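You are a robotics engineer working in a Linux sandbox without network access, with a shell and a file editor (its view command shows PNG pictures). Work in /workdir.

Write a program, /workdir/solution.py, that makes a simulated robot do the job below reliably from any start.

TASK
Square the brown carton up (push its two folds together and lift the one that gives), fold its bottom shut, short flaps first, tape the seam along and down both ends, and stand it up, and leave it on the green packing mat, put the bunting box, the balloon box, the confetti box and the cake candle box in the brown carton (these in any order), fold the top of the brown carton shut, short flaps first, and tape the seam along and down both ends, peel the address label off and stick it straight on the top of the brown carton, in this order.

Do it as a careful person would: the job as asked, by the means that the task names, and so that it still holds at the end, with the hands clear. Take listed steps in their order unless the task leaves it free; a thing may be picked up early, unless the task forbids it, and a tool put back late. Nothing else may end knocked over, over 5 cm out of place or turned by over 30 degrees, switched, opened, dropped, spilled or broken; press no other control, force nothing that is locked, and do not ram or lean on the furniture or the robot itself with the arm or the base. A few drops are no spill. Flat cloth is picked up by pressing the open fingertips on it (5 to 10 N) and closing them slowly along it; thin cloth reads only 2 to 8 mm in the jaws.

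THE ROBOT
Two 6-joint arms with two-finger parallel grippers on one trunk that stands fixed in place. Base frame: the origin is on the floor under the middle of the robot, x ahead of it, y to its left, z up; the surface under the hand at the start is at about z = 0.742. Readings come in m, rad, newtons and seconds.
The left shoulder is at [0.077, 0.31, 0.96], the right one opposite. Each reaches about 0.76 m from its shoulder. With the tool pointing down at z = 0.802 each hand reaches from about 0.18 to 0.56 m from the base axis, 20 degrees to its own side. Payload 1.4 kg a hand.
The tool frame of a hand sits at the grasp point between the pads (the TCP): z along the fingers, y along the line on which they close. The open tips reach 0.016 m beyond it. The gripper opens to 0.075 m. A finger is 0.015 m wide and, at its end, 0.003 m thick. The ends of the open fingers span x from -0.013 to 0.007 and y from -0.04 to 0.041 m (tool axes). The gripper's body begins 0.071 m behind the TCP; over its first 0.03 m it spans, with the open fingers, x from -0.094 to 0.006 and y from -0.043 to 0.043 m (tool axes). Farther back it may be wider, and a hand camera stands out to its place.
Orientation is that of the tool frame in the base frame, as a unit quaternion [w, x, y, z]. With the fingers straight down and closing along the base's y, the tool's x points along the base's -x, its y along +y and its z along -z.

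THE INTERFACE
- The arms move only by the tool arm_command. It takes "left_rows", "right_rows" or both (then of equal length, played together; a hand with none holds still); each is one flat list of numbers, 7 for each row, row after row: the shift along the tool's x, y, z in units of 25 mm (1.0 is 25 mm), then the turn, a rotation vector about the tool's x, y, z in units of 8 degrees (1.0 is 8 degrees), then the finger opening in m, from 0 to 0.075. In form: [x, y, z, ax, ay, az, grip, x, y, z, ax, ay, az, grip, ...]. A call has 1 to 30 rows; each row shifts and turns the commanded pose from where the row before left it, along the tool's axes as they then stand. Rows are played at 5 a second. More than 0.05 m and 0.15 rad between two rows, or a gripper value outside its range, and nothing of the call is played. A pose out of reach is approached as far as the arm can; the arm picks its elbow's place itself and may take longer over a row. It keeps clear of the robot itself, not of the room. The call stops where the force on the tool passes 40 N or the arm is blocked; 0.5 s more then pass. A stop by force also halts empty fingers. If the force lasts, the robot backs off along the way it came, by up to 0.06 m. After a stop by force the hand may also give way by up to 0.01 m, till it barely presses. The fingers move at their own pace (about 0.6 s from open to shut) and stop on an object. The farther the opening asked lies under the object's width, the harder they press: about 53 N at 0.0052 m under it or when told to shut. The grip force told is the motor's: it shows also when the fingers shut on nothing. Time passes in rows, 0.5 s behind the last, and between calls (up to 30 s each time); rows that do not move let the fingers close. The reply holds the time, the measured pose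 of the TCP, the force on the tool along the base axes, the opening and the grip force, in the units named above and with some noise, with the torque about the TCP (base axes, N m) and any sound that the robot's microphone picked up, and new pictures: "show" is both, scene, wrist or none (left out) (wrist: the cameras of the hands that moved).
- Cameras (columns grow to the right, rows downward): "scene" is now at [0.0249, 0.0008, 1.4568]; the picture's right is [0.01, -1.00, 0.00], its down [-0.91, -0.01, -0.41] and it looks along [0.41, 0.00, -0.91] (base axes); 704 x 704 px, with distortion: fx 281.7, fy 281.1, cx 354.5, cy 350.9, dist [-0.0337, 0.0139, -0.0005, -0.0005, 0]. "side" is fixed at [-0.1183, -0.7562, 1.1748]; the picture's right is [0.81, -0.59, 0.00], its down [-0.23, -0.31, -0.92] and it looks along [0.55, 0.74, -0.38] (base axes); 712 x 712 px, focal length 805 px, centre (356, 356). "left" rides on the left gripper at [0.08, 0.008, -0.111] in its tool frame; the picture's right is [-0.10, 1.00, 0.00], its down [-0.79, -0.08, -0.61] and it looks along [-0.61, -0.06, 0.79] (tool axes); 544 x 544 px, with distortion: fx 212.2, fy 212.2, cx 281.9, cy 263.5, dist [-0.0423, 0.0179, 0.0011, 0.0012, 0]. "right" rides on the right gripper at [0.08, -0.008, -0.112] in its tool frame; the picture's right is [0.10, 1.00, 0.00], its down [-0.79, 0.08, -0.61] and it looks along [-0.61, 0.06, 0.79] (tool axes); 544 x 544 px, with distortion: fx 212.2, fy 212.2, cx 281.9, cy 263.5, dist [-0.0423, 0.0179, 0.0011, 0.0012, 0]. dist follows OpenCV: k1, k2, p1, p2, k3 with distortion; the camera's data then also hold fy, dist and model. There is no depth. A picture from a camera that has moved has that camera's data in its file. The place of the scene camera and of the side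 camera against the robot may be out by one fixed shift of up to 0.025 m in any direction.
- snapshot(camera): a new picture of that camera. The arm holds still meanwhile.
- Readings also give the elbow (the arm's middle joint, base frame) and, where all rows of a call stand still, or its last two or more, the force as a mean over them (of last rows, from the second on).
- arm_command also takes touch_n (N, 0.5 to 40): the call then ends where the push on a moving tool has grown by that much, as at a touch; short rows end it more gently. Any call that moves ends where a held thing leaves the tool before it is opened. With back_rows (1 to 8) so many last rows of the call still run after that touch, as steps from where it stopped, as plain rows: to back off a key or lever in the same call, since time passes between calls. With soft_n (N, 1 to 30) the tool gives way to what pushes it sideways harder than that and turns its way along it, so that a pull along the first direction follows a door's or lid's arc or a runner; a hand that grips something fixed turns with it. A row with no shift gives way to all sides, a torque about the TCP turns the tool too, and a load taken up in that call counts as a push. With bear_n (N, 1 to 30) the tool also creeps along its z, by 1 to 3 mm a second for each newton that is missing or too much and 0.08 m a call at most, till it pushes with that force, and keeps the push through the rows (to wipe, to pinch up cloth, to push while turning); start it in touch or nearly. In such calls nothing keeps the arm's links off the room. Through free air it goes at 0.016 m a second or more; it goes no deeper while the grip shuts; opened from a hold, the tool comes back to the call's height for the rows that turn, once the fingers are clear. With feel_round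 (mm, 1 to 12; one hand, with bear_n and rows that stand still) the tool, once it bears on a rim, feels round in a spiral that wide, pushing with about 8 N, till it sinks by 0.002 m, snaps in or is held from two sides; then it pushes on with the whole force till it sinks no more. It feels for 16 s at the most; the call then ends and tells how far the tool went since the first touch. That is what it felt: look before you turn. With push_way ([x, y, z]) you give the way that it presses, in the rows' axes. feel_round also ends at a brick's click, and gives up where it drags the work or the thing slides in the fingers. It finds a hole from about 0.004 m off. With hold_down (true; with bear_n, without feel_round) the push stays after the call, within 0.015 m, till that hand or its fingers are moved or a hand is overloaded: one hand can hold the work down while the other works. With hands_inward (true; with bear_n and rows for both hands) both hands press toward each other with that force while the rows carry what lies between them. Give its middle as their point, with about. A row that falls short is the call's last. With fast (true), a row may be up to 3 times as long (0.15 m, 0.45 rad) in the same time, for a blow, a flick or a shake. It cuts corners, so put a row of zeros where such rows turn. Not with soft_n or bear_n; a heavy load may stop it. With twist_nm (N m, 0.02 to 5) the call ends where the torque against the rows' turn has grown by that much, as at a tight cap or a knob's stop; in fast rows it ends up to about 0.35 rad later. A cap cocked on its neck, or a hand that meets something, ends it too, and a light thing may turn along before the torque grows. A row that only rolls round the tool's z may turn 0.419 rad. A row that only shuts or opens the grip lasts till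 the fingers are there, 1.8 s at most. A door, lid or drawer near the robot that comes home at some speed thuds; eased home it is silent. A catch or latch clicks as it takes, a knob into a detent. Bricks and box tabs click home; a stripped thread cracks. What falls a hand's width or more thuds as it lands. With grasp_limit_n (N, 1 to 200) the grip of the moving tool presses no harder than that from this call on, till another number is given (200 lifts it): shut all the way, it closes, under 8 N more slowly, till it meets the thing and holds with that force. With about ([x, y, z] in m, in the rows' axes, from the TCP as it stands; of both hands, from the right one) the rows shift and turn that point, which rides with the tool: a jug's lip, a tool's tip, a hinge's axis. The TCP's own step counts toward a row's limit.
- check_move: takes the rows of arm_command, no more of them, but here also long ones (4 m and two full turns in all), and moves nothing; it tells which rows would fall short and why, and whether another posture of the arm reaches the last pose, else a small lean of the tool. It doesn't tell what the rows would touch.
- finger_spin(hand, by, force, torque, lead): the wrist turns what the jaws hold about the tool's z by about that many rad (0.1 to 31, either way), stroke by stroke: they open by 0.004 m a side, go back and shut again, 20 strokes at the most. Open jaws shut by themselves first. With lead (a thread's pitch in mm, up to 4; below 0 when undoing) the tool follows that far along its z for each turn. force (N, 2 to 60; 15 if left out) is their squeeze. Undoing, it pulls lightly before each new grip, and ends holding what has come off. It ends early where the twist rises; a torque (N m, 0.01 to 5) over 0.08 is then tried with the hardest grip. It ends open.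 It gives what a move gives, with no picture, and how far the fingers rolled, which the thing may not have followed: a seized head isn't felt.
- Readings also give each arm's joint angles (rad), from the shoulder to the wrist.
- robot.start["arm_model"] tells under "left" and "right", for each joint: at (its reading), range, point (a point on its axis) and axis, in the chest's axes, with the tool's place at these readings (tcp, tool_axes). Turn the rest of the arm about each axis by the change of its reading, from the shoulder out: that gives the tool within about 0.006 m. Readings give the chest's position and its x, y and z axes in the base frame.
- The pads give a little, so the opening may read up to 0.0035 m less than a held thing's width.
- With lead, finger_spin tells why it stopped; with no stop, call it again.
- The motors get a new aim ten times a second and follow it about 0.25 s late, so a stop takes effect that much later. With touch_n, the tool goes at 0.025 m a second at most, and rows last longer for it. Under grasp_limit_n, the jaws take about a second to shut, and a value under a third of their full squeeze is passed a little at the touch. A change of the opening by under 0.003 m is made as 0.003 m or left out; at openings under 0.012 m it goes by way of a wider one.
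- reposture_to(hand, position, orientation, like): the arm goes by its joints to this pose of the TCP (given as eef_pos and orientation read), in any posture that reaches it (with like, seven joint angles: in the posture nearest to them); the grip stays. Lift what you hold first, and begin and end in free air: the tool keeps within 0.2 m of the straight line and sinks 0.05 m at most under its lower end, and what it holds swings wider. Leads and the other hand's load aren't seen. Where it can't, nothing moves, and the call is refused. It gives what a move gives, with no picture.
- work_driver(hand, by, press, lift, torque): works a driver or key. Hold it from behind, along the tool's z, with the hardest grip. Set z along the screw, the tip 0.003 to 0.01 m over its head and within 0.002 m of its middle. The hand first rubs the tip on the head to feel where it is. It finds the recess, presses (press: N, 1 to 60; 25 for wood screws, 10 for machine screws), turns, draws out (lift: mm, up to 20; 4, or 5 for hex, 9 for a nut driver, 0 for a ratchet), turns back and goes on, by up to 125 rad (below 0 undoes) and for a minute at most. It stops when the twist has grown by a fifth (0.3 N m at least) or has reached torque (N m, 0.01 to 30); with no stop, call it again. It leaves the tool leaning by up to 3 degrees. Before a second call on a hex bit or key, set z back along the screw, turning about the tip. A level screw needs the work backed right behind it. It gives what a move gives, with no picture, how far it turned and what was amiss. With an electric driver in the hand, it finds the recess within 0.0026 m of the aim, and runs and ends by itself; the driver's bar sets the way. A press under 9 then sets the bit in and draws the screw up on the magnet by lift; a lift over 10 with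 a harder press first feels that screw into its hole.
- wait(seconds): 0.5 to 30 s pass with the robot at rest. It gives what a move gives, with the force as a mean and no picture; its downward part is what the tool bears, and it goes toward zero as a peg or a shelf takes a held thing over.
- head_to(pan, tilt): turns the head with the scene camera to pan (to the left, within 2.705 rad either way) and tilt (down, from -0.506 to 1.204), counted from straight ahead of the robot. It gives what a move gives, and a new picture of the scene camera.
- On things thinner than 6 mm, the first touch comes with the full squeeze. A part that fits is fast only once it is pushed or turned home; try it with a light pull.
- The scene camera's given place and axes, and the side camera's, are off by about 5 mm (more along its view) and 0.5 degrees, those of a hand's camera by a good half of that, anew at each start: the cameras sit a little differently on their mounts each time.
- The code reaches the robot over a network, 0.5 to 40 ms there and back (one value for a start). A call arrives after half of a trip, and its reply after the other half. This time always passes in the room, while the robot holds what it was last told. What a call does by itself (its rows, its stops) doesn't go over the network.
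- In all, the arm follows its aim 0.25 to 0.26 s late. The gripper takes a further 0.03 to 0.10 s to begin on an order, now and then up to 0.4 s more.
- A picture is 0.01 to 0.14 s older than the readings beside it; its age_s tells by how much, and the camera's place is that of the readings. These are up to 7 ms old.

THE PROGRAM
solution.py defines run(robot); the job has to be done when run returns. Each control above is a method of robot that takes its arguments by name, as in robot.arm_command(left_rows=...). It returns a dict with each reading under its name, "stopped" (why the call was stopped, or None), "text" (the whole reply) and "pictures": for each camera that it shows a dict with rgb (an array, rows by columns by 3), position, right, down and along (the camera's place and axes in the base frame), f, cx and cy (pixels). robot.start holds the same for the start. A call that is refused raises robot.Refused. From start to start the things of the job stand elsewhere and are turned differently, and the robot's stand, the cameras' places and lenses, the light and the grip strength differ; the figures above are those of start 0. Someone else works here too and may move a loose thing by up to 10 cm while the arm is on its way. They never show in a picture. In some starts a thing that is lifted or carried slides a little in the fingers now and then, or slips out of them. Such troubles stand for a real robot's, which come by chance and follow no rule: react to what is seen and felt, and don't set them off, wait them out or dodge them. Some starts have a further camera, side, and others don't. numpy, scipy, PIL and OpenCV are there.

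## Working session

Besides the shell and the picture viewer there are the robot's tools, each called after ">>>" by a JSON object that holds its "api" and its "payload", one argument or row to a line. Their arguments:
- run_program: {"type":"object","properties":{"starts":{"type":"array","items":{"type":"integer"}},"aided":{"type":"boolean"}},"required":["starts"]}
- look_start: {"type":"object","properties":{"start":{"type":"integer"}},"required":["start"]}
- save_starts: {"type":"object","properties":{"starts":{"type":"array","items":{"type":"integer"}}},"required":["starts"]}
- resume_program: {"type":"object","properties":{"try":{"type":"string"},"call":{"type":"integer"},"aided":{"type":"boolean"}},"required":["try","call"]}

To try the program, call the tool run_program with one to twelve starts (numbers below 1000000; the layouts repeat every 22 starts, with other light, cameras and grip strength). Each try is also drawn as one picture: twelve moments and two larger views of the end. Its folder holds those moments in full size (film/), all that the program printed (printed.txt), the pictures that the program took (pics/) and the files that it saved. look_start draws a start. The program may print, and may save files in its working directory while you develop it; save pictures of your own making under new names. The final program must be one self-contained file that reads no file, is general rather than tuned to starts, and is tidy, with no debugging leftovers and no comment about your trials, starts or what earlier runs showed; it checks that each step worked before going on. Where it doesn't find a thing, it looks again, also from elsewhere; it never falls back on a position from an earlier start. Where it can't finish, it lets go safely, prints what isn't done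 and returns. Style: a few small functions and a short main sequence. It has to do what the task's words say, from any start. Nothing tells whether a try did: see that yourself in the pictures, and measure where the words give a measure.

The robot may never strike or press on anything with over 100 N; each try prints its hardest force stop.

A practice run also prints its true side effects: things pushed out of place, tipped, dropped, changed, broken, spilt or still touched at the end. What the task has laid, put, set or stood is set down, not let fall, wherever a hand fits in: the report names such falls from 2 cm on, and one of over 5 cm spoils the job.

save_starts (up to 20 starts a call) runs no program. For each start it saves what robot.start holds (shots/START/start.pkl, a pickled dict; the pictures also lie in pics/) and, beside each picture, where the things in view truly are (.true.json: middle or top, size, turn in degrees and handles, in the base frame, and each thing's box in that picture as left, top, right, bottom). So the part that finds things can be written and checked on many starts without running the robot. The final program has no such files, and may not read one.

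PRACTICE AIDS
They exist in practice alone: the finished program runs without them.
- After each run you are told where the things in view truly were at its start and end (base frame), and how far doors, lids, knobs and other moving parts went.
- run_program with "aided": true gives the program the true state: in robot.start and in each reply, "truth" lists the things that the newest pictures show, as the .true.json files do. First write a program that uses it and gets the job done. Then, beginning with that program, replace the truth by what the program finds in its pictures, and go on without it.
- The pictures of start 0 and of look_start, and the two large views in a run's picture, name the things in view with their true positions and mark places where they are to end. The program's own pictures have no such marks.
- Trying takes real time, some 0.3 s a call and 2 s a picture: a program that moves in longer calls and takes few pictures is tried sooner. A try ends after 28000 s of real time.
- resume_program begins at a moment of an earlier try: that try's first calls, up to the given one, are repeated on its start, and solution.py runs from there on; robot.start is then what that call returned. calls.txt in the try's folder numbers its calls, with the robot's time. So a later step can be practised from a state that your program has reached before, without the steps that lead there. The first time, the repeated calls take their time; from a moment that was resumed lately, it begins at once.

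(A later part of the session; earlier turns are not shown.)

```bash
cd /workdir; grep -n -A14 '^> upend' runs/085_start1/log.txt | sed -n 16,60p | cut -c1-200; grep -n 'spread' runs/085_start1/trace.txt | head -12 | cut -c1-200; ls runs/085_start1/pics | tail -5
```

```text
--
95:> upend
96-   confirm 0.004
97-[294] C [0.532, -0.001, 0.794] y-90.0 t90
98-     guess d [-3  2  0] yaw -1.1 skew 0.0 flaps [-2, -2, 2, -2] | fit d [ 6 -3  0] yaw -0.0 skew 0.0 flaps [0, 0, 0, 0] misfit 0.007
99-== cp 18 call 294
100-== cp 19 call 294
101-> spread
102-   confirm 0.007
103-PRINT the fingers missed the flap: looking again
104-!! trouble the fingers missed the flap ['fill', 'g', 'spread', 'take_flap']
105-[303] C [0.538, -0.029, 0.794] y-86.0 t90
106-     guess d [ 0 30  0] yaw -3.8 skew 0.0 flaps [1, 1, 0, 0] | fit d [ 6 -3  0] yaw -0.0 skew 0.0 flaps [0, 0, 0, 0] misfit 0.010
107-== cp 20 call 303
108-> slide
109-   confirm 0.006
295:295 598s spread/take_flap/travel rows18 | L tip [373 113 910] f [1 1 1] o 0.0299 
297:297 599s fill/spread/take_flap rows3 | L tip [374  63 899] f [-1  2  1] o 0.0299 
298:298 601s spread/take_flap/grip rows2 | L tip [374  64 898] f [0 0 1] o 0.0000 
314:314 637s spread/take_flap/travel rows18 | L tip [366 118 909] f [1 0 0] o 0.0299 
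316:316 638s fill/spread/take_flap rows3 | L tip [368  68 899] f [-1  1  1] o 0.0299 
317:317 640s spread/take_flap/grip rows2 | L tip [368  67 897] f [0 0 0] o 0.0000 
333:333 676s spread/take_flap/travel rows18 | L tip [368 118 908] f [-1 -1  0] o 0.0299 
335:335 677s fill/spread/take_flap rows3 | L tip [369  69 898] f [-1  2  2] o 0.0299 
336:336 678s spread/take_flap/grip rows2 | L tip [369  69 896] f [0 0 0] o 0.0000 
352:352 713s spread/take_flap/travel rows18 | L tip [368 115 910] f [1 0 0] o 0.0299 
354:354 714s fill/spread/take_flap rows3 | L tip [368  66 898] f [1 1 1] o 0.0299 
355:355 716s spread/take_flap/grip rows2 | L tip [369  66 897] f [-1  0  0] o 0.0000 
451_scene.png
458_scene.json
458_scene.png
459_side.json
459_side.png
```

```bash
cd /workdir; cat src/f_see.py; cat src/f_watch.py
```

```text
# ---------------------------------------------------------------- fitting models to a picture

HUES = {"carton": (15, 41, 0.2), "red": (345, 372, 0.42), "bunting box": (315, 350, 0.14), "cake candle box": (200, 240, 0.25),
        "balloon box": (85, 142, 0.18), "confetti box": (43, 62, 0.35), "mat": (146, 178, 0.22)}
EDGES = np.array([a + (b - a) * np.linspace(0, 1, 13)[:, None] for a, b in product(CORNERS, CORNERS) if (b - a).sum() == abs(b - a).sum() == 2])


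class View:
    """What a picture shows of colours and edges, but for the parts that the given balls hide."""

    def __init__(self, cam, hiding=()):
        self.cam, hidden = cam, np.zeros(cam.image.shape[:2], np.uint8)
        self.hue, self.strength, self.light = cv2.split(cv2.cvtColor(cv2.GaussianBlur(cam.image, (0, 0), 0.6), cv2.COLOR_RGB2HSV))
        for *p, radius in hiding:
            depth = (p - cam.p) @ cam.R[:, 2]
            if depth > 0.15:
                cv2.circle(hidden, cam.pixel(p).astype(int).tolist(), int(cam.f[0] * (radius + 0.012) / depth * 1.2), 1, -1)
        self.dark = (self.light < 0.53) & (self.strength < np.where(abs(self.hue - 235) < 45, 0.38, 0.15))
        self.bare = hidden == 0
        shade = np.log(cv2.GaussianBlur(cam.image, (0, 0), 0.7) + 0.1)
        steep = np.hypot(cv2.Sobel(shade, -1, 1, 0), cv2.Sobel(shade, -1, 0, 1)).mean(2) / 8
        self.edges = (steep / (steep + 0.08) - 0.2).astype(np.float32) * self.bare

    def coloured(self, name):
        if name == "dark":
            return self.dark & self.bare
        low, high, least = HUES[name]
        return ((self.hue - low) % 360 < high - low) & (self.strength > least) & ~self.dark & self.bare

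    def patch(self, name, zone):
        """The convex outline, filled, of the largest patch of this colour within the zone, or None."""
        mask = self.coloured(name) & zone
        count, parts = cv2.connectedComponents(cv2.morphologyEx(mask.astype(np.uint8), cv2.MORPH_CLOSE, np.ones((5, 5))))
        sizes = np.bincount(parts[mask], minlength=count + 1)
        if sizes.max() < 40:
            return None
        outline = cv2.convexHull(cv2.findNonZero((parts == sizes.argmax()).astype(np.uint8)))
        return cv2.fillConvexPoly(np.zeros(mask.shape, np.uint8), outline, 1) > 0

    def votes(self, mask, unknown=False):
        return (np.where(mask, 1, -1) * (self.bare & ~(unknown & ~mask))).astype(np.float32)

    def cover(self, votes, solids):
        """The sum of the votes under the outlines of these convex solids."""
        outlines = [cv2.convexHull((self.cam.pixel(points) * 16).clip(-1e5, 1e5).astype(np.int32)) for points in solids]
        every = np.vstack(outlines)[:, 0] // 16
        (left, top), (right, bottom) = np.maximum(every.min(0) - 1, 0), every.max(0).clip(0) + 3
        votes = votes[top:bottom, left:right]
        canvas = np.zeros(votes.shape, np.uint8)
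        for outline in outlines if votes.size else ():
            cv2.fillConvexPoly(canvas, outline - np.int32([left, top]) * 16, 255, cv2.LINE_AA, 4)
        return float((canvas * votes).sum()) / 255

    def agreement(self, mask, solids):
        """The share that the mask and the outlines of these solids have in common, dark parts left aside."""
        votes = self.votes(mask, self.dark)
        return self.cover(np.maximum(votes, 0), solids) / max(1, (votes > 0).sum() - self.cover(np.minimum(votes, 0), solids))

    def along_edges(self, blocks):
        """How well the edges of these blocks, as far as they don't hide each other, lie on the picture's edges."""
        P = np.concatenate([block.points(EDGES[block.half[abs(EDGES[:, 0] - EDGES[:, 1]).argmax(1)] > 0.005]) for block in blocks])
        uv, rays = self.cam.pixel(P), ((P[:, 1:] + P[:, :-1]) / 2 - self.cam.p).reshape(-1, 3)
        seen = np.ones(len(rays), bool)
        for block in blocks:
            d, eye = block.R.T @ rays.T + 1e-9, ((self.cam.p - block.p) @ block.R)[:, None]
            middle, half = -eye / d, block.half[:, None] / abs(d)
            enter = (middle - half).max(0)
            seen &= (enter > (middle + half).min(0)) | (enter > 0.999)
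        values = np.nan_to_num(sample(self.edges, (uv[:, 1:] + uv[:, :-1]) / 2)) * np.linalg.norm(np.diff(uv, axis=1), axis=2)
        return float(values.ravel() @ seen)

    def match(self, votes, blocks, weight=4):
        return self.cover(votes, [block.points(CORNERS) for block in blocks]) + weight * self.along_edges(blocks)


def search(score, spread, rounds=24, count=40):
    """The numbers, within some spreads of zero, that score best: each round draws new ones round the last round's best."""
    chance, mean, cov = np.random.default_rng(0), np.zeros(len(spread)), np.diag(np.square(spread))
    for _ in range(rounds):
        tries = np.vstack([mean, chance.multivariate_normal(mean, cov, count)])
        best = tries[np.argsort([-score(x) for x in tries])[:count // 5]]
        mean, cov = best.mean(0), 0.6 * cov + 0.4 * (best - mean).T @ (best - mean) / len(best)
    return mean


def best_place(view, mask, height, score, yaws):
    """The point at this height and the axes that score best, starting from the middle of the mask."""
    p = view.cam.on_level(np.argwhere(mask).mean(0)[::-1], height)
    yaw = max(yaws * DEG, key=lambda yaw: score(p, rot(yaw * Z)))
    x = search(lambda x: score(p + (x[0], x[1], 0), rot((yaw + x[2]) * Z)), (0.008, 0.008, 0.12), 16, 30)
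    return p + (x[0], x[1], 0), rot((yaw + x[2]) * Z)


# ---------------------------------------------------------------- finding the things

BOXES = {"cake candle box": V(0.085, 0.045, 0.022), "bunting box": V(0.1, 0.052, 0.03),
         "balloon box": V(0.08, 0.05, 0.036), "confetti box": V(0.07, 0.05, 0.035)}
FEEDER, LABEL, GUN_SIZE = V(0.118, 0.12, 0.075), V(0.114, 0.076), V(0.307, 0.125, 0.058)
BOARD_LEAN = 28 * DEG
RING = np.array([(np.cos(a), np.sin(a), z) for a in np.arange(20) * np.pi / 10 for z in (-1, 1)])
GUN_PARTS = (CORNERS * (0.0624, 0.009, 0.013) + (-0.088, -0.0146, 0.0046), RING * (0.034, 0.034, 0) + (0.0363, 0.0106, 0.0264),
             RING * (0.0536, 0.0536, 0.024) + (0.0363, 0.0106, 0.0033))


class Gun(Block):
    """The tape gun on its side: x from the handle to the nose, y toward the roll."""

    def __init__(self, p, R):
        super().__init__(p, R, GUN_SIZE / 2)
        self.parts = [Block(p + R @ middle, R, half) for middle, half in (
            ((-0.088, -0.0175, 0), (0.066, 0.02, 0.022)), ((0.036, 0.01, 0), (0.054, 0.054, 0.029)), ((0.11, -0.035, 0), (0.045, 0.028, 0.029)))]

    def clearance(self, balls):
        return min(part.clearance(balls) for part in self.parts)


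def table_zone(cam, mat, low=(-0.22, -0.66), high=(0.42, 0.66)):
    """The pixels that show this part of the table."""
    rows, columns = cam.image.shape[:2]
    rays = cam.ray(np.stack(np.meshgrid(np.arange(2.0, columns, 4), np.arange(2.0, rows, 4)), -1))
    P = (cam.p + rays * (mat[2] - cam.p[2]) / np.minimum(rays[..., 2:], -1e-3) - mat)[..., :2]
    return cv2.resize(((P > low) & (P < high)).all(2).astype(np.uint8), (columns, rows), interpolation=cv2.INTER_NEAREST) > 0


def find_mat(cam):
    """The middle of the mat's top, going by the camera's given place, or None."""
    mask = View(cam).coloured("mat") & table_zone(cam, V(0.5, 0, TABLE_TOP), (-0.3, -0.45), (0.35, 0.45))
    P = cam.on_level(np.argwhere(cv2.erode(mask.astype(np.uint8), np.ones((2, 2))))[:, ::-1] - 0.5, MAT_TOP) if mask.sum() > 800 else []
    return np.percentile(P, (0.5, 99.5), axis=0).mean(0) if len(P) > 300 else None


def find_block(view, colour, size, zone, yaws=np.arange(-90, 90, 15), more=lambda block: []):
    """The block of this size and colour that lies on the table, or None; more gives further blocks that show their edges with it."""
    mask = view.patch(colour, zone)
    if mask is None:
        return None
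    votes = view.votes(mask, view.dark)

    def score(p, R):
        block = Block(p, R, size / 2)
        return view.cover(votes, [block.points(CORNERS)]) + 4 * view.along_edges([block, *more(block)])

    block = Block(*best_place(view, mask, TABLE_TOP + size[2] / 2, score, yaws), size / 2)
    return block if view.agreement(mask, [block.points(CORNERS)]) > 0.5 else None


def label_on(feeder):
    return Block(feeder.points(V(-0.44, 0, 1.01)), feeder.R, V(*LABEL / 2, 0.0002))


def find_feeder(view, zone):
    """The label feeder, its x along the label from the end that stands out, or None."""
    return find_block(view, "dark", FEEDER, zone, np.arange(-180, 180, 4), lambda feeder: [label_on(feeder)])


def reds_in(view, zone):
    return cv2.morphologyEx((view.coloured("red") & zone).astype(np.uint8), cv2.MORPH_OPEN, np.ones((3, 3))) > 0


def find_gun(view, zone):
    """The gun as it lies on its side, found by its red handle and hub and its roll of tape, or None."""
    red, origin = reds_in(view, zone), V(-0.03, -0.003, 0.012)
    if red.sum() < 100:
        return None
    reds, wholes = view.votes(view.coloured("red"), view.dark), view.votes(view.coloured("red") | view.coloured("carton"), view.dark)

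    def score(p, R):
        handle, hub, roll = [p + (points - origin) @ R.T for points in GUN_PARTS]
        return view.cover(reds, [handle, hub]) + view.cover(wholes, [handle, roll])

    p, R = best_place(view, red, TABLE_TOP + GUN_SIZE[2] / 2 + origin[2], score, np.arange(-180, 180, 12))
    return Gun(p - R @ origin, R) if score(p, R) > 1.5 * red.sum() else None


def find_board(view, mat):
    """The board that leans behind the mat, placed by its brown drawings; without them, the room where it could be."""
    brown = view.coloured("carton") & (view.strength > 0.27)
    _, parts, stats, _ = cv2.connectedComponentsWithStats(brown.astype(np.uint8))
    elsewhere = np.unique(parts[~table_zone(view.cam, mat, (0.165, -0.42), (1.2, 0.5)) | cv2.dilate(view.coloured("red").astype(np.uint8), np.ones((5, 5))) > 0])
    pixels = np.argwhere(~np.isin(parts, elsewhere) & (stats[parts, cv2.CC_STAT_AREA] > 30))[:, ::-1] * 1.0
    R, foot, width = rot(BOARD_LEAN * Y), mat + V(0.175, 0, 0), 0.26
    if len(pixels) > 300:
        foot[0] = np.percentile(view.cam.on_level(pixels, TABLE_TOP + 0.017)[:, 0], 0.5) - 0.012
        rays = view.cam.ray(pixels)
        across = view.cam.p[1] + rays[:, 1] * ((foot - view.cam.p) @ R[:, 0]) / (rays @ R[:, 0])
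        foot[1], width = np.percentile(across, (1, 99)).mean(), 0.22
    return Block(foot + R @ V(0.01, 0, 0.15), R, V(0.01, width, 0.15))


def loose_flaps(carton):
    """The flaps whose angle a picture has to tell."""
    if abs(carton.R[2, 1]) < 0.5:
        return [(carton.facing(Z), TOP if carton.rigid else BOTTOM)]
    return [] if carton.shut(carton.upper) else [(wall, carton.upper) for wall in WALLS]


def fit_carton(view, votes, guess, far=False):
    """The carton near guess that fits the picture best, and its score; with far, it may be well off."""
    flaps, skewing = loose_flaps(guess), not guess.rigid
    trust = np.r_[0.14, [0.2] * len(flaps)]

    def varied(x):
        bent = {key: min(guess.flaps[key] + angle, (77 if key[0] in ("front", "back") else 91) * DEG) for key, angle in zip(flaps, x[4:])}
        carton = guess.but(skew=max(guess.skew + x[3] * skewing, 2 * DEG), flaps={**guess.flaps, **bent})
        return carton.placed(V(*(guess.middle[:2] + x[:2]), carton.middle[2]), rot(x[2] * Z) @ guess.R)

    def score(x):
        return view.match(votes, varied(x).blocks()) - 12 * np.log1p(np.square(x[3:] / trust)).sum()

    x = search(score, np.r_[V(0.05, 0.05, 0.3) if far else V(0.009, 0.009, 0.05), trust], 14, 40)
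    for n, key in enumerate(flaps):
        x = max([x] + [np.where(np.arange(len(x)) == 4 + n, angle - guess.flaps[key], x) for angle in np.arange(-40, 91, 10) * DEG], key=score)
    x = x + search(lambda step: score(x + step), np.r_[0.003, 0.003, 0.02, trust / 2.5], 16, 40)
    return varied(x), score(x)


# ---------------------------------------------------------------- keeping an eye on the table

def head_view(rig):
    cam = Camera(rig.call("snapshot", camera="scene")["pictures"]["scene"])
    return View(cam.moved(rig.head_error, cam.p), np.vstack([hand.body(hand.pose) for hand in rig.hands]))


def other_views(rig):
    """Turn the head to one way after the other, and place each of its pictures by the mat."""
    for pan, tilt in ((0, 1.15), (0, 0.95), (0.3, 1.1), (-0.3, 1.1), (0, 1.1)):
        cam = Camera(rig.call("head_to", pan=pan, tilt=tilt)["pictures"]["scene"])
        if rig.mat is None:
            rig.mat = find_mat(cam)
            if rig.mat is None:
                continue
            calibrate(rig)
        fit = fit_to_mat(cam, rig.mat, cam.p, np.r_[[0.02] * 3, [0.012] * 3], rough=True)
        if fit is not None and rig.drawings is None:
            rig.head_error = fit[0]
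        if rig.head_error is not None:
            yield head_view(rig)


def find_thing(view, mat, name):
    if name == "feeder":
        return find_feeder(view, table_zone(view.cam, mat, (-0.15, 0), (0.42, 0.66)))
    zone = table_zone(view.cam, mat)
    return find_gun(view, zone) if name == "gun" else find_block(view, name, BOXES[name], zone)


def still_there(view, mat, name, thing):
    """How well the picture agrees with the thing lying where it did, from 0 to 1."""
    zone = table_zone(view.cam, thing.p, (-0.2, -0.2), (0.2, 0.2)) & table_zone(view.cam, mat)
    if name == "gun":
        return view.agreement(reds_in(view, zone), [thing.p + points @ thing.R.T for points in GUN_PARTS[:2]])
    mask = view.patch("dark" if name == "feeder" else name, zone)
    return 0.0 if mask is None else view.agreement(mask, [thing.points(CORNERS)])


def reach_for(rig, hand, name, pose, blocks):
    """Bring the hand over the pose in which it is to grip this thing, and make sure that the thing is still there."""
    rig.travel(hand, raised(pose, 0.06), blocks)
    rig.settle({hand: raised(pose, 0.045)}, within=0.002)
    share = still_there(View(rig.look(hand)), rig.mat, name, rig.things[name])
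    wrist_log(rig, hand, name, share)  # DEV
    if share < 0.45:
        raise Failed(f"the {name} has moved")


def find_flat_carton(view, mat):
    flat, votes = Carton(V(0, 0, MAT_TOP + BOARD), LYING), view.votes(view.coloured("carton"))
    mask = view.patch("carton", table_zone(view.cam, mat, (-0.3, -0.3), (0.25, 0.3)))
    if mask is None:
        return None
    return flat.placed(*best_place(view, mask, flat.middle[2], lambda p, R: view.match(votes, flat.placed(p, R).blocks()), np.arange(-150, 30, 10)))


def outline(cam, carton, rim):
    """The pixels that the carton covers, and so many more round it."""
    hull = cv2.convexHull(cam.pixel(np.vstack([block.points(CORNERS) for block in carton.blocks()])).astype(np.int32))
    return cv2.dilate(cv2.fillConvexPoly(np.zeros(cam.image.shape[:2], np.uint8), hull, 1), np.ones((2 * rim + 1,) * 2)) > 0


def on_board(cam, mask, board):
    rays = cam.ray(np.argwhere(mask)[:, ::-1] * 1.0) if mask.any() else np.zeros((0, 3))
    return cam.p + rays * (((board.points(-X) - cam.p) @ board.R[:, 0]) / (rays @ board.R[:, 0]))[:, None]


def survey(rig):
    """Find the mat, measure the hands and the head against it, and find the things."""
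    rig.swing({hand: parked(hand) for hand in rig.hands})
    for view in other_views(rig):
        found = {name: find_thing(view, rig.mat, name) for name in [*BOXES, "gun", "feeder"] if name not in rig.things}
        rig.things.update({name: thing for name, thing in found.items() if thing}, board=find_board(view, rig.mat))
        rig.carton = find_flat_carton(view, rig.mat)
        if rig.carton and all(found.values()):
            drawn = view.coloured("carton") & ~outline(view.cam, rig.carton, 3) & table_zone(view.cam, rig.mat, (0.16, -0.42), (1.2, 0.5))
            rig.drawings, rig.gun_home = on_board(view.cam, drawn, rig.things["board"]), rig.things["gun"]
            return
    raise Failed("not all things were found")


def carton_votes(rig, view):
    """For each pixel, 1 where it shows the carton, -1 where it doesn't, and 0 where it can't tell."""
    unknown = (view.dark | np.any([view.coloured(name) for name in BOXES], 0)).astype(np.uint8)
    if rig.carton.shut(TOP):
        cv2.fillConvexPoly(unknown, cv2.convexHull(view.cam.pixel(label_spot(rig.carton).points(CORNERS * 1.2)).astype(np.int32)), 1)
    other = np.zeros_like(unknown)
    columns, rows = view.cam.pixel(rig.drawings).round().astype(int).clip(0, V(*other.shape[::-1]).astype(int) - 1).T
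    other[rows, columns] = 1
    if "gun" in rig.things:
        roll = view.cam.pixel(rig.things["gun"].p + GUN_PARTS[2] * 1.1 @ rig.things["gun"].R.T)
        cv2.fillConvexPoly(other, cv2.convexHull(roll.astype(np.int32)), 1)
    return view.votes(view.coloured("carton"), unknown > 0) * (cv2.dilate(other, np.ones((3, 3))) == 0)


def misfit(view, votes, carton):
    """The pixels that speak against the carton standing so, as a share of those that it covers."""
    solids = [block.points(CORNERS) for block in carton.blocks()]
    brown, other = (cv2.erode((votes * sign > 0).astype(np.float32), np.ones((3, 3))) for sign in (1, -1))
    brown *= outline(view.cam, carton, 25)
    return (view.cover(other, solids) + brown.sum() - view.cover(brown, solids)) / max(view.cover(abs(votes), solids), 1)


def confirm(rig, carton):
    """Make sure that the carton still stands where it was seen."""
    view = head_view(rig)
    wrong = misfit(view, carton_votes(rig, view), carton)
    say('   confirm %.3f' % wrong)  # DEV
    if wrong > 0.09:
        raise Failed("the carton has moved")


def shows_tape(view, carton):
    """Whether a strip of stronger colour runs along the whole seam."""
    spots = carton.top + np.linspace(-0.09, 0.09, 10)[:, None, None] * carton.seam + V(-0.01, 0.01, -0.06, 0.06)[:, None] * cross(Z, carton.seam)
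    strength = sample(view.strength, view.cam.pixel(spots))
    say('   tape', strength.T[:, ::3].ravel().round(2))  # DEV
    return (strength[:, :2].mean(1) > np.median(strength[:, 2:]) + 0.1).mean() > 0.85


def label_spot(carton):
    """The label as it is to lie: on the near half of the top, along the seam."""
    return Block(carton.top + 0.033 * cross(Z, carton.seam), rot(bearing(carton.seam) * Z), V(*LABEL / 2, 0.0002))


def shows_label(view, label):
    """Whether it is mostly white there, but for the end that may stand out over an edge."""
    uv = view.cam.pixel(label.points(np.array(list(product(np.linspace(-0.3, 0.8, 12), np.linspace(-0.8, 0.8, 9), [0])))))
    white = (sample(view.strength, uv) < 0.17) & (sample(view.light, uv) > 0.65)
    say('   label share %.2f' % white.mean())  # DEV
    return white.mean() > 0.6


def follow_things(rig, view):
    """Find again those things on the table that no longer lie where they did, unless an arm hides them."""
    for name in [*BOXES, "gun", "feeder"]:
        if name in rig.things and view.cover((~view.bare).astype(np.float32), [rig.things[name].points(CORNERS)]) > 60:
            continue
        if name not in rig.stowed and (name not in rig.things or still_there(view, rig.mat, name, rig.things[name]) < 0.72):
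            thing = find_thing(view, rig.mat, name)
            say('   refind', name, name in rig.things and (still_there(view, rig.mat, name, rig.things[name]), rig.things[name].p), thing and (still_there(view, rig.mat, name, thing), thing.p))  # DEV
            if thing and still_there(view, rig.mat, name, thing) > 0.6:
                rig.things[name] = thing


def tipped(carton):
    """The carton as it would lie or stand if it had tipped over toward the robot or away from it."""
    for angle in (np.pi / 2, -np.pi / 2):
        fallen = carton.placed(carton.middle, rot(carton.seam * angle) @ carton.R)
        lowest = min(block.points(CORNERS)[:, 2].min() for block in fallen.blocks())
        yield fallen.but(p=fallen.p + (MAT_TOP - lowest) * Z)


def best_fit(view, votes, expected, before):
    """The carton that the picture shows: as expected, as before, or else anywhere near."""
    guesses = [expected] + [before] * (not (before.like(expected, 0.01) and abs(before.skew - expected.skew) < 0.2))
    fits = [fit_carton(view, votes, expected)]
    if misfit(view, votes, fits[0][0]) > 0.04 or not fits[0][0].like(expected, 0.03, 8 * DEG):
        guesses += [*tipped(guesses[-1])] * int(expected.skew > 60 * DEG and len(guesses) == 1)
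        fits += [fit_carton(view, votes, guess, far) for guess in guesses for far in (False, True)]
    return max(fits, key=lambda fit: fit[1])[0]


def see(rig, expected, before):
    """Look how the carton stands now, with other turns of the head where it doesn't show plainly."""
    for view in joined([head_view(rig)], other_views(rig)):
        follow_things(rig, view)
        votes = carton_votes(rig, view)
        rig.carton = best_fit(view, votes, expected, before)
        seen_log(rig, view, votes, expected, before, rig.carton)  # DEV
        if misfit(view, votes, rig.carton) < 0.06:
            return rig.carton
        expected, before = rig.carton, expected
    raise Failed("the carton doesn't show as it should")
```

```bash
cd /workdir; sed -n '/^> upend/,$p' runs/085_start2/log.txt | head -40 | cut -c1-200; echo; sed -n '/^> move_gun/,$p' runs/085_start4/log.txt | head -24 | cut -c1-200; grep -n 'upend' runs/085_start4/trace.txt | cut -c1-150; for s in 0 2 4; do grep -B6 -A1 'a move was stopped' runs/085_start$s/log.txt | head -9| cut -c1-220; done
```

```text
> upend
   choose right -2.038 [ 0.106  0.991 -0.082] [-0.877  0.132  0.462] J4@12 -2.038, J5@0 0.007
   confirm 0.009
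[165] C [0.412, -0.063, 0.868] y-70.0 t90
     guess d [-16 -11   0] yaw -5.9 skew 6.1 flaps [-2, 0, -3, 1] | fit d [2 0 0] yaw -0.0 skew 0.0 flaps [0, 0, 0, 0] misfit 0.009
== cp 12 call 165
> slide
   choose right -1.191 [-0.226  0.528 -0.819] [-0.277  0.771  0.573] J4@0 -1.191
   confirm 0.007
[175] C [0.399, -0.07, 0.868] y-74.0 t90
     guess d [-3 -9  0] yaw -0.6 skew -3.3 flaps [3, 0, -4, 0] | fit d [ 4 -2  0] yaw 0.0 skew 0.0 flaps [0, 1, 0, 0] misfit 0.012
== cp 13 call 175
> fold_right
   confirm 0.010
   choose right -0.004 [-0.008  0.819 -0.574] [ 0.006 -0.574 -0.819] blk7/ball8@10 -0.004, J4@0 0.014
[197] C [0.405, -0.065, 0.868] y-74.0 t90
     guess d [ -1 -15   0] yaw 0.7 skew -6.6 flaps [-2, 26, 10, 1] | fit d [-1  5  0] yaw -0.0 skew 0.0 flaps [0, 0, 0, 0] misfit 0.008
== cp 14 call 197
> fold_right
   confirm 0.005
   choose right -0.006 [ 0.214  0.791 -0.574] [-0.15  -0.554 -0.819] blk7/ball8@1 -0.006
[218] C [0.403, -0.065, 0.868] y-76.0 t90
     guess d [0 6 0] yaw 1.1 skew 0.2 flaps [-3, 25, 2, -1] | fit d [0 0 0] yaw -0.0 skew 0.0 flaps [0, 0, 0, 0] misfit 0.007
== cp 15 call 218
> fold_right
   confirm 0.006
   choose right -0.007 [ 0.23   0.786 -0.574] [-0.161 -0.551 -0.819] blk7/ball4@10 -0.007
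[240] C [0.401, -0.065, 0.868] y-76.0 t90
     guess d [1 2 0] yaw -0.6 skew 2.2 flaps [-1, 27, 0, -1] | fit d [0 0 0] yaw -0.0 skew 0.0 flaps [0, 0, 0, 0] misfit 0.007
== cp 16 call 240
> fold_right
   confirm 0.007
   choose right -0.008 [ 0.221  0.789 -0.574] [-0.155 -0.552 -0.819] blk7/ball4@2 -0.008
[260] C [0.402, -0.064, 0.868] y-76.0 t90
     guess d [-1 -1  0] yaw 0.5 skew -0.4 flaps [0, 25, 5, 1] | fit d [-1 -1  0] yaw -0.0 skew 0.0 flaps [0, 0, 0, 0] misfit 0.008
== cp 17 call 260
> fold_right
   confirm 0.006
   choose right -0.008 [ 0.228  0.787 -0.574] [-0.16  -0.551 -0.819] blk7/ball4@10 -0.008
[281] C [0.403, -0.064, 0.868] y-77.0 t90

> move_gun
   choose right 0.002 [ 0.497  0.052 -0.866] [-0.861 -0.091 -0.5  ] blk4/ball3@7 0.002, reach@0 0.018
   wrist gun 0.89 False
   refind gun (np.float64(0.7148063744175333), array([ 0.551, -0.423,  0.769])) (np.float64(0.8560203629924746), array([ 0.547, -0.428,  0.769]))
[218] C [0.516, 0.092, 0.744] y-87.0 t0
     guess d [-1  2 -1] yaw 1.2 skew -0.0 flaps [0] | fit d [-1  2 -1] yaw 1.2 skew 0.0 flaps [0] misfit 0.003
== cp 15 call 218
> upend
   choose right -2.078 [ 0.081  0.992 -0.095] [-0.833  0.12   0.54 ] reach@12 -2.078, J4@10 -2.060, J5@6 0.020
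   confirm 0.004
[229] C [0.404, -0.086, 0.866] y-75.0 t89
     guess d [-3  1  2] yaw -0.6 skew -0.2 flaps [3, 0, -4, 0] | fit d [ 0 -1  2] yaw 0.6 skew 0.0 flaps [0, 1, 0, 0] misfit 0.008
== cp 16 call 229
> fold_right
   confirm 0.010
   choose right -0.010 [ 0.195  0.796 -0.574] [-0.137 -0.557 -0.819] blk7/ball8@9 -0.010
PRINT there is no room for the right hand: looking again
!! trouble there is no room for the right hand ['<lambda>', 'close', 'g', 'fold_right', 'stroke', 'choose']
[238] C [0.404, -0.086, 0.866] y-74.0 t89
     guess d [ 0 -1  2] yaw -0.3 skew 1.0 flaps [0, 1, 6, 0] | fit d [ 0 -1  2] yaw 0.4 skew 0.0 flaps [0, 1, 0, 0] misfit 0.008
== cp 17 call 238
> spread
   confirm 0.008
PRINT the fingers missed the flap: looking again
219:219 421s upend/take_flap/travel rows23 | L tip [418 173 919] f [1 1 0] o 0.0299 
221:221 422s close/upend/take_flap rows3 | L tip [427 124 918] f [0 0 0] o 0.0299 
222:222 424s upend/take_flap/grip rows2 | L tip [427 124 917] f [0 0 0] o 0.0028 
223:223 431s close/upend/lead rows30 | L tip [560  -6 955] f [0 0 0] o 0.0028 
224:224 432s close/upend/lead rows1 | L tip [560  -6 954] f [1 0 0] o 0.0028 
225:225 433s upend/lead/grip rows2 | L tip [559  -6 955] f [-1  1  0] o 0.0299 
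226:226 434s close/upend/lead rows3 | L tip [554  38 959] f [ 1 -1  0] o 0.0299 
frame off [-0.006 -0.001  0.   ] side True
== cp 00 call 27
> set_aside balloon box
   wrist balloon box 0.97 [ 1. -0. -1.]
   [33] stop: stopped in row 4 (right hand): the held thing left the tool; the commanded pose is now the measured one
PRINT a move was stopped: looking again
!! trouble a move was stopped ['make_room', 'g', 'set_aside', 'take_box', 'move', 'move', 'play', 'play']
   refind balloon box False (np.float64(0.9270694754170535), array([ 0.299, -0.306,  0.758]))
frame off [-0.005 -0.     0.   ] side True
== cp 00 call 29
> set_aside balloon box
   wrist balloon box 0.97 [ 0. -1.  0.]
   [35] stop: stopped in row 3 (right hand): the held thing left the tool; the commanded pose is now the measured one
PRINT a move was stopped: looking again
!! trouble a move was stopped ['make_room', 'g', 'set_aside', 'take_box', 'move', 'move', 'play', 'play']
   refind balloon box False (np.float64(0.8730922566255115), array([ 0.335, -0.307,  0.758]))
[81] C [0.532, 0.177, 0.744] y-97.0 t0
     guess d [0 0 0] yaw -1.1 skew 0.0 flaps [0] | fit d [0 0 0] yaw -1.1 skew 0.0 flaps [0] misfit 0.002
== cp 03 call 81
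> set_aside balloon box
   wrist balloon box 0.97 [0. 1. 0.]
   [87] stop: stopped in row 4 (right hand): the held thing left the tool; the commanded pose is now the measured one
PRINT a move was stopped: looking again
!! trouble a move was stopped ['make_room', 'g', 'set_aside', 'take_box', 'move', 'move', 'play', 'play']
   refind balloon box False (np.float64(0.8692338050403113), array([ 0.475, -0.213,  0.758]))
```

```bash
cd /workdir; cat src/k_boxes.py src/j_gun.py src/l_label.py
```

```text
# ---------------------------------------------------------------- the boxes

def box_grip(box, pitch, along, opening, roll=0):
    """The pose that has the box between the pads, along so far from its middle, the fingers pointing down toward its x."""
    height = max(box.half[2] - 0.008, 0.019 - box.half[2] + 0.4 * opening * abs(np.sin(roll * DEG)))
    return box.p + box.R @ V(along, 0, height), box.R @ rot(roll * DEG * X) @ lean(0, pitch), opening


def both_ways(box):
    return box, Block(box.p, box.R @ rot(np.pi * Z), box.half)


def filling(box):
    """Balls of no size all over the box."""
    return np.column_stack([box.points(np.array(list(product((-1, -0.5, 0, 0.5, 1), (-1, 0, 1), (-1, 1))))), np.zeros(30)])


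def take_box(rig, hand, name, pose, blocks):
    """Grip the box in this pose and lift it."""
    reach_for(rig, hand, name, pose, blocks)
    rig.move({hand: [pose]}, speed=0.08, rest=1)
    rig.grip(hand, 0.0, grasp_limit_n=12)
    check_grip(hand, name)
    corners = rig.things.pop(name).points(np.array(list(product((-1, 0, 1), (-1, 1), (-1, 1)))))
    hand.hold(np.column_stack([(corners - pose[0]) @ pose[1], np.zeros(len(corners))]), 0.4, source=pose)
    rig.move({hand: [raised(pose, 0.06)[:2]]}, speed=0.1)
    check_grip(hand, name)


def check_grip(hand, name):
    if abs(hand.opening + 0.001 - BOXES[name][1]) > 0.005:
        raise Failed(f"the {name} isn't in the fingers")


def easy_to_take(hand, box, around):
    """Whether the slanting grip with which a box is laid in the carton has room here."""
    return any(margin(hand, [pick, raised(pick, 0.06)], around, floor=0.006) > 0.006
               for pick in [box_grip(side, 50, 0.015, OPEN) for side in both_ways(box)])


def lies_well(rig, hand, name, box, reserved):
    """Whether a box that lies so is out of the reserved blocks, and easy to take."""
    others = [thing for key, thing in rig.things.items() if key != name]
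    return min(block.clearance(filling(box)) for block in reserved) > 0.004 and easy_to_take(hand, box, others + reserved[1:])


def set_aside(rig, carton, hand, name, reserved):
    """Move the box to the nearest spot where it lies well."""
    box, blocks = rig.things[name], carton.blocks()
    others = [thing for key, thing in rig.things.items() if key != name]

    def free(there):
        P, roomy = filling(there)[:, :3] - rig.mat, Block(there.p, there.R, there.half + (0.008, 0.008, 0))
        return (P[:, 0].min() > -0.185 and abs(P[:, 1]).max() < 0.625
                and min(block.clearance(filling(there)) for block in others + blocks) > 0.035 and lies_well(rig, hand, name, roomy, reserved))

    spots = [Block(V(x, hand.s * y, box.p[2]), rot(yaw * DEG * Z), box.half)
             for x in rig.mat[0] + np.arange(-0.15, 0.2, 0.02) for y in np.arange(0.25, 0.71, 0.025) for yaw in (0, 90, 45, -45)]
    spots.sort(key=lambda there: np.linalg.norm(there.p - box.p) - 0.5 * abs(there.p[1]))
    picks = [(pitch, box_grip(start, pitch, 0, OPEN, roll))
             for roll in (0, 12, -12, 22, -22) for pitch in (85, 65, 45) for start in both_ways(box)]
    picks = [(pitch, pick) for pitch, pick in picks if margin(hand, [raised(pick, 0.06), pick], others + blocks) > 0.004][:3]
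    ways = ([pick, *[raised(box_grip(end, pitch, 0, OPEN), height) for height in (0.06, 0.002)]]
            for there in filter(free, spots) for pitch, pick in picks for end in both_ways(there))
    pick, _, place = choose(hand, ways, others + blocks, enough=0.004)
    take_box(rig, hand, name, pick, blocks)
    set_down(rig, hand, place, blocks)
    return carton


def stowing(hand, carton, box, row):
    """Ways to lay a box flat in the carton's half that is farther from the hand, in the far row (1) or the near one (-1)."""
    onward, away = -hand.s * carton.seam, cross(carton.seam, Z)
    middle = carton.middle + onward * (LONG / 2 - 0.009 - box.half[0]) - (TALL / 2 - 1.5 * BOARD - box.half[2]) * Z
    places = ((0.038, 15), (0.034, 12), (0.03, 8)) if row > 0 else ((0.027, 6), (0.023, 0))
    for (across, tilt), pitch, grip in product(places, (50, 45, 55, 40), (0.064, 0.056, 0.072)):
        there = Block(middle + row * across * away + box.half[1] * np.sin(tilt * DEG) * Z,
                      rot(row * tilt * DEG * -carton.seam) @ rot(bearing(onward) * Z), box.half)
        along = min(grip - (middle - carton.middle) @ onward, box.half[0] - 0.012)
        pose = box_grip(there, pitch, along, 2 * box.half[1] + 0.006)
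        yield there, (pitch, along), [(pose[0] + height * Z - row * away * inward, *pose[1:])
                                      for height, inward in ((0.195, across), (0.14, across), (0.09, 0.7 * across), (0.045, 0.005), (0, 0))]


def stow(rig, carton, hand, name, row):
    """Put one box in the carton."""
    box, blocks = rig.things[name], carton.blocks()
    around = [thing for key, thing in rig.things.items() if key != name] + blocks
    inside = blocks + [Block(carton.spot(*block.p), carton.R @ block.R, block.half) for block in rig.stowed.values()]
    offers = []
    for there, grip, path in stowing(hand, carton, box, row):
        room = margin(hand, path, inside, floor=-0.005)
        for side in both_ways(box):
            pick = box_grip(side, *grip, OPEN)
            offers.append((min(room + 0.005, margin(hand, [pick, raised(pick, 0.06)], around)), pick, there, path))
    room, pick, there, path = max(offers, key=lambda offer: offer[0])
    say('   stow', name, '%.3f' % room, why(hand, path, inside), '|', why(hand, [pick, raised(pick, 0.06)], around))  # DEV
    if room < -0.003:
        raise Failed(f"there is no room to put the {name} in")
    take_box(rig, hand, name, pick, blocks)
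    rig.travel(hand, (*path[0][:2], 0.0), blocks)
    rig.settle({hand: path[0][:2]}, within=0.002)
    confirm(rig, carton)
    rig.move({hand: [pose[:2] for pose in path[1:]]}, speed=0.08, rest=1)
    check_grip(hand, name)
    hand.hold()
    rig.stowed[name] = Block((V(*there.p[:2], MAT_TOP + 2 * BOARD + box.half[2]) - carton.p) @ carton.R,
                             carton.R.T @ rot(bearing(carton.seam) * Z), box.half - 0.004 * Y)
    rig.grip(hand, path[-1][2])
    rig.move({hand: path[-2::-1]}, speed=0.1)
    return carton


# ---------------------------------------------------------------- the tape gun

ROLLER, ROLLER_RADIUS, HANDLE, GUN_WEIGHT = V(0.1415, -0.0505, 0), 0.012, V(-0.045, -0.0175, -0.004), 3.9
GUN_CENTRE, AIMS = V(0.02, -0.005, 0), (0.003, 0.01, -0.005)
GUN = np.array([(f, -0.0175, 0, 0.019) for f in (-0.138, -0.11, -0.08, -0.05, -0.02)]
               + [(0.04 + 0.03 * np.cos(a), 0.008 + 0.03 * np.sin(a), 0, 0.029) for a in np.arange(8) * np.pi / 4]
               + [(f, l, z, 0.014) for f, l in ((0.1415, -0.0505), (0.115, -0.03)) for z in (-0.014, 0.014)])


def lying_gun(handle, yaw):
    R = rot(yaw * Z)
    return Gun(handle - R @ HANDLE, R)


def take_gun(rig, blocks, facing, then=()):
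    """Grip the lying gun's handle from above, the fingers' slope toward its nose (0) or its end (180), fit to lay it then so."""
    hand, gun = rig.right, rig.things["gun"]

    def ways():
        for pitch in (90, 80, 70, 60, 50) if facing == 0 else (90,):
            R = lean(facing, pitch)
            poses = [(g.p + g.R @ (HANDLE - 0.025 * X * (facing == 0)), g.R @ R, 0.05) for g in (gun, *then)]
            yield [raised(poses[0], 0.06), *poses]

    path = choose(hand, ways(), [thing for thing in rig.things.values() if thing is not gun] + blocks)[1:]
    reach_for(rig, hand, "gun", path[0], blocks)
    rig.move({hand: path[:1]}, speed=0.08, rest=1)
    if abs(rig.grip(hand, 0.0, grasp_limit_n=200) - 0.022) > 0.004:
        raise Failed("the fingers missed the gun's handle")
    p, R = V(*path[0][0][:2], hand.pose[0][2]), path[0][1]
    del rig.things["gun"]
    hand.hold(np.column_stack([(gun.p + GUN[:, :3] @ gun.R.T - p) @ R, GUN[:, 3]]), GUN_WEIGHT, (gun.p + gun.R @ GUN_CENTRE - p) @ R, path[0])
    return path, ((p - gun.p) @ gun.R, gun.R.T @ R)


def move_gun(rig, carton, goal):
    """Lay the gun like goal."""
    gun, hand, blocks = rig.things["gun"], rig.right, carton.blocks()
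    start, end = gun.p + gun.R @ HANDLE, goal.p + goal.R @ HANDLE
    first, last = bearing(gun.R[:, 0]), bearing(goal.R[:, 0])
    path, _ = take_gun(rig, blocks, 0, [lying_gun(start + (end - start) * t, first + (last - first) * t) for t in np.linspace(0, 1, 7)[1:]])
    rig.move({hand: [raised(pose, 0.06)[:2] for pose in path]}, speed=0.08, turn=0.5)
    set_down(rig, hand, path[-1], blocks)
    rig.things["gun"] = goal
    return carton


def gun_pose(grip, roller, s, rise, force=0 * Z):
    """The hand's pose that has the roller at a point and pressing with a force, and the handle leading along s and raised by rise degrees."""
    nose, left = -s * np.cos(rise * DEG) - Z * np.sin(rise * DEG), Z * np.cos(rise * DEG) - s * np.sin(rise * DEG)
    G = np.column_stack([nose, left, cross(nose, left)])
    p = roller + G @ (grip[0] - ROLLER)
    return p, G @ grip[1], 0.0, np.r_[force, cross(roller - p, force)]


def roller_of(hand):
    return hand.body(hand.pose)[-4:-2, :3].mean(0)


def tape(rig, carton, aside, depth=0.055):
    """Roll one strip up the right wall, along the seam and down the left wall, aimed so far aside.

    The left hand starts on the two long flaps. The strip counts as whole if it was heard to unwind on each stretch and not to snap."""
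    left, right = rig.hands
    s, away, blocks, things = carton.seam, cross(carton.seam, Z), carton.blocks(), list(rig.things.values())
    top, end, r, sounds = carton.top + aside * away, LONG / 2 + BOARD, ROLLER_RADIUS, []
    gun, facing = rig.things["gun"], left.pose[1]

    def hold(along, force, height=0.004):
        return pushing(tips(carton.top + along * s + height * Z, facing, 0.034), -force * Z)

    def roll(along, height, rise, onward=0.0, down=0.0):
        return gun_pose(grip, top + along * s + height * Z, s, rise, onward * s - down * Z)

    def stretch(*legs):
        rig.heard.clear()
        for leg in legs:
            rig.move(leg, speed=0.04)
            right.trim = right.trim - 0.8 * away * ((roller_of(right) - top) @ away)
        sounds.append(set(rig.heard))

    def last_wall(rise):
        return [roll(end - 0.012, r, rise, 0, 6), roll(end, r, rise, 0, 4.5), roll(end + 0.011, 0.007, rise, 0, 1.5),
                roll(end + r + 0.002, -0.008, rise), roll(end + r, -0.015, rise, -5.5), roll(end + r, -depth - 0.005, rise, -5.5)]

    rig.move({left: [hold(0.08, 9), hold(0, 9), hold(0, 20)]}, speed=0.06)
    lying, grip = take_gun(rig, blocks, 180)
    rig.move({right: [raised(lying[0], 0.1)[:2]]}, speed=0.1)
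    ready = roll(-end - 0.04, -depth, 90)
    rig.travel(right, ready[:3], blocks)
    rig.settle({right: ready}, within=0.002)
    gun_log(rig, carton, aside)  # DEV
    rig.move({right: [roll(-end - r, -depth, 95), roll(-end - r, -depth, 95, 5.5)]}, speed=0.04, rest=2)
    stretch({right: [roll(-end - r, 0, 90, 5.5), roll(-end - 0.008, 0.009, 88, 3, 1), roll(0.014 - end, r, 84, 1.3, 2.5), roll(0.026 - end, r, 80, 0.8, 5.5)]})
    if roller_of(right)[2] < top[2]:
        raise Failed("the roller didn't get over the edge")
    stretch({right: [roll(-0.065, r, 75, 0, 7)]}, {right: [roll(-0.035, r, 70, 0, 7)], left: [hold(0.055, 9)]},
            {right: [roll(0, r, 70, 0, 7)], left: [hold(0.095, 9)]})
    gun_log(rig, carton, aside)  # DEV
    rig.move({left: [hold(0.1, 0, 0.01), hold(0.2, 0)]}, speed=0.1)
    rig.travel(left, overhead(left), blocks)
    finish = choose(right, [last_wall(rise) for rise in (22, 27, 32)], things, enough=0.02)
    stretch({right: [roll(0.03, r, 55, 0, 6.5)]}, {right: [roll(0.062, r, 40, 0, 6.5)]}, {right: finish[:1]})
    gun_log(rig, carton, aside)  # DEV
    spots = [carton.top + along * s - 0.055 * away + 0.003 * Z for along in (0, -0.03)]
    presses = [tips(spot, lean(yaw, pitch)) for spot, pitch, yaw in product(spots, (45, 55, 35), (-30, -15, -45))]
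    above, press, firmly = choose(left, [[raised(press, 0.04), press, pushing(press, -18 * Z)] for press in presses], (),
                                  [np.vstack(bodies(right, finish + [right.command(pose) for pose in finish]))])
    rig.travel(left, above, blocks)
    rig.move({left: [press, firmly]}, speed=0.06, rest=1)
    stretch({right: finish[1:-1]})
    stretch({right: finish[-1:]})
    rig.whole_strip = "snap" not in set.union(*sounds) and all("rip" in heard for heard in sounds[:3] + sounds[4:])
    say('   strip', rig.whole_strip, sounds, 'last z %.0f' % ((roller_of(right) - top)[2] * 1000))  # DEV
    rig.move({right: [roll(end + r + 0.02, -depth, 27)]}, speed=0.04)
    rig.move({left: [press, above]}, speed=0.1)
    rig.travel(left, overhead(left), blocks)
    rig.move({right: [roll(end + 0.045, -depth - 0.005, 52), roll(end + 0.05, 0.07, 55), roll(0, 0.07, 65)]}, speed=0.1)
    set_down(rig, right, lying[0], blocks)
    rig.things["gun"] = gun
    return carton


# ---------------------------------------------------------------- the label

TAB, FREE = 0.013, 0.078
LABEL_BALLS = np.array([(x, y, 0.1, 0.01) for x in (-0.03, 0.03) for y in (-0.04, 0.04)])


def laying(carton, pitch, camera):
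    """The path that brings the pinched label down along the seam, its free end first, and then draws the fingers out."""
    s = carton.seam
    R, end = lean(bearing(-s) / DEG, pitch, camera), label_spot(carton).p - s * LABEL[0] / 2
    way = [tips(end + FREE * (s * np.cos(a) + Z * np.sin(a)) - R[:, 2] * (LABEL[0] - TAB - FREE), R)
           for a in np.linspace(pitch + 30, 0, 7) * DEG]
    return [raised(way[0], 0.03), *way, (way[-1][0] + 0.03 * s, R, 0.012), (way[-1][0] + 0.045 * s + 0.03 * Z, R, 0.012)]


def peeling(label, pitch, camera):
    """The path that pinches the end of the label that stands out from the feeder, and draws the label up and off."""
    onward = label.R[:, 0]
    tab = label.p - onward * (LABEL[0] / 2 - TAB)
    pinch = tips(tab, lean(bearing(onward) / DEG, pitch, camera), 0.03)
    step = onward * (1 - np.cos((pitch + 10) * DEG)) + Z * np.sin((pitch + 10) * DEG)
    return [backed(pinch, 0.04), pinch, tips(tab + 0.1 * step, pinch[1]), tips(tab + 0.1 * step + 0.08 * Z, pinch[1])]


def peel(rig, label, path, blocks):
    hand = rig.left
    rig.travel(hand, path[0], [*blocks, label])
    rig.settle({hand: path[0]})
    rig.move({hand: path[1:2]}, speed=0.05, rest=1)
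    rig.grip(hand, 0.0, grasp_limit_n=200)
    rig.move({hand: path[2:]}, speed=0.05, rest=1)
    tell(rig, 'peeled')  # DEV
    hand.hold(LABEL_BALLS)


def stick(rig, carton, lay):
    """Lay the held label down along the path, let go of it under the other hand's fingers, and rub it down."""
    left, right = rig.hands
    s, blocks, middle = carton.seam, carton.blocks(), label_spot(carton).p

    def rub(along, opening, force=5, height=0.003):
        return pushing(tips(middle + along * s + height * Z, R, opening), -force * Z)

    def wipe(start, end, opening):
        return [rub(start, opening, 0, 0.013), rub(start, opening, 0), rub(start, opening), rub(end, opening), rub(end, opening, 0, 0.013)]

    rig.travel(left, lay[0], blocks)
    rig.settle({left: lay[0]})
    left.hold()
    if shows_label(head_view(rig), label_on(rig.things["feeder"])):
        raise Failed("the label is still on its feeder")
    rig.move({left: lay[1:-2]}, speed=0.04, rest=1)
    tell(rig, 'laid')  # DEV
    R = choose(right, [[tips(middle + along * s + 0.003 * Z, lean(bearing(s) / DEG - turn, pitch), 0.05) for along in (-0.015, -0.053, 0.053)]
                       for turn in (0, 20) for pitch in (50, 60, 40)], list(rig.things.values()), [*bodies(left, lay[-3:-1]), left.body(parked(left))],
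               enough=0.012)[0][1]
    rig.travel(right, rub(-0.015, 0.05, 0, 0.03)[:3], blocks)
    rig.move({right: wipe(-0.015, -0.053, 0.05) + [rub(-0.015, 0.05, 0, 0.013), rub(-0.015, 0.05, 0), rub(-0.015, 0.05)]}, speed=0.05, rest=1)
    rig.grip(left, 0.012)
    rig.move({left: lay[-2:]}, speed=0.04)
    tell(rig, 'away')  # DEV
    park(rig, left, carton)
    rig.move({right: [rub(-0.015, 0.05, 0, 0.013), *wipe(0.053, -0.053, 0.05), *wipe(0.053, -0.053, 0.016), rub(-0.053, 0.016, 0, 0.04)]}, speed=0.05)
    return carton


def put_label(rig, carton, label):
    hand, things, ways = rig.left, list(rig.things.values()), []
    around = [thing for name, thing in rig.things.items() if name != "feeder"] + carton.blocks()
    for camera in (-90, 90):
        with contextlib.suppress(Failed):
            take = choose(hand, [peeling(label, pitch, camera) for pitch in (30, 22, 15, 8)], around, enough=0.015)
            lay = choose(hand, [laying(carton, pitch, camera) for pitch in (25, 30, 20, 16)], things, enough=0.015)
            ways.append((min(margin(hand, take, around), margin(hand, lay, things), 0.015) - 0.01 * take[0][1][2, 2], take, lay))
    if not ways:
        raise Failed("the label can't be reached")
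    _, take, lay = max(ways, key=lambda way: way[0])
    say('   label', '%.3f' % _, np.arcsin([-take[0][1][2, 2], -lay[0][1][2, 2]]) / DEG, take[0][1][:, 0], why(hand, take, around), '|', why(hand, lay, things))  # DEV
    peel(rig, label, take, carton.blocks())
    return stick(rig, carton, lay)
```

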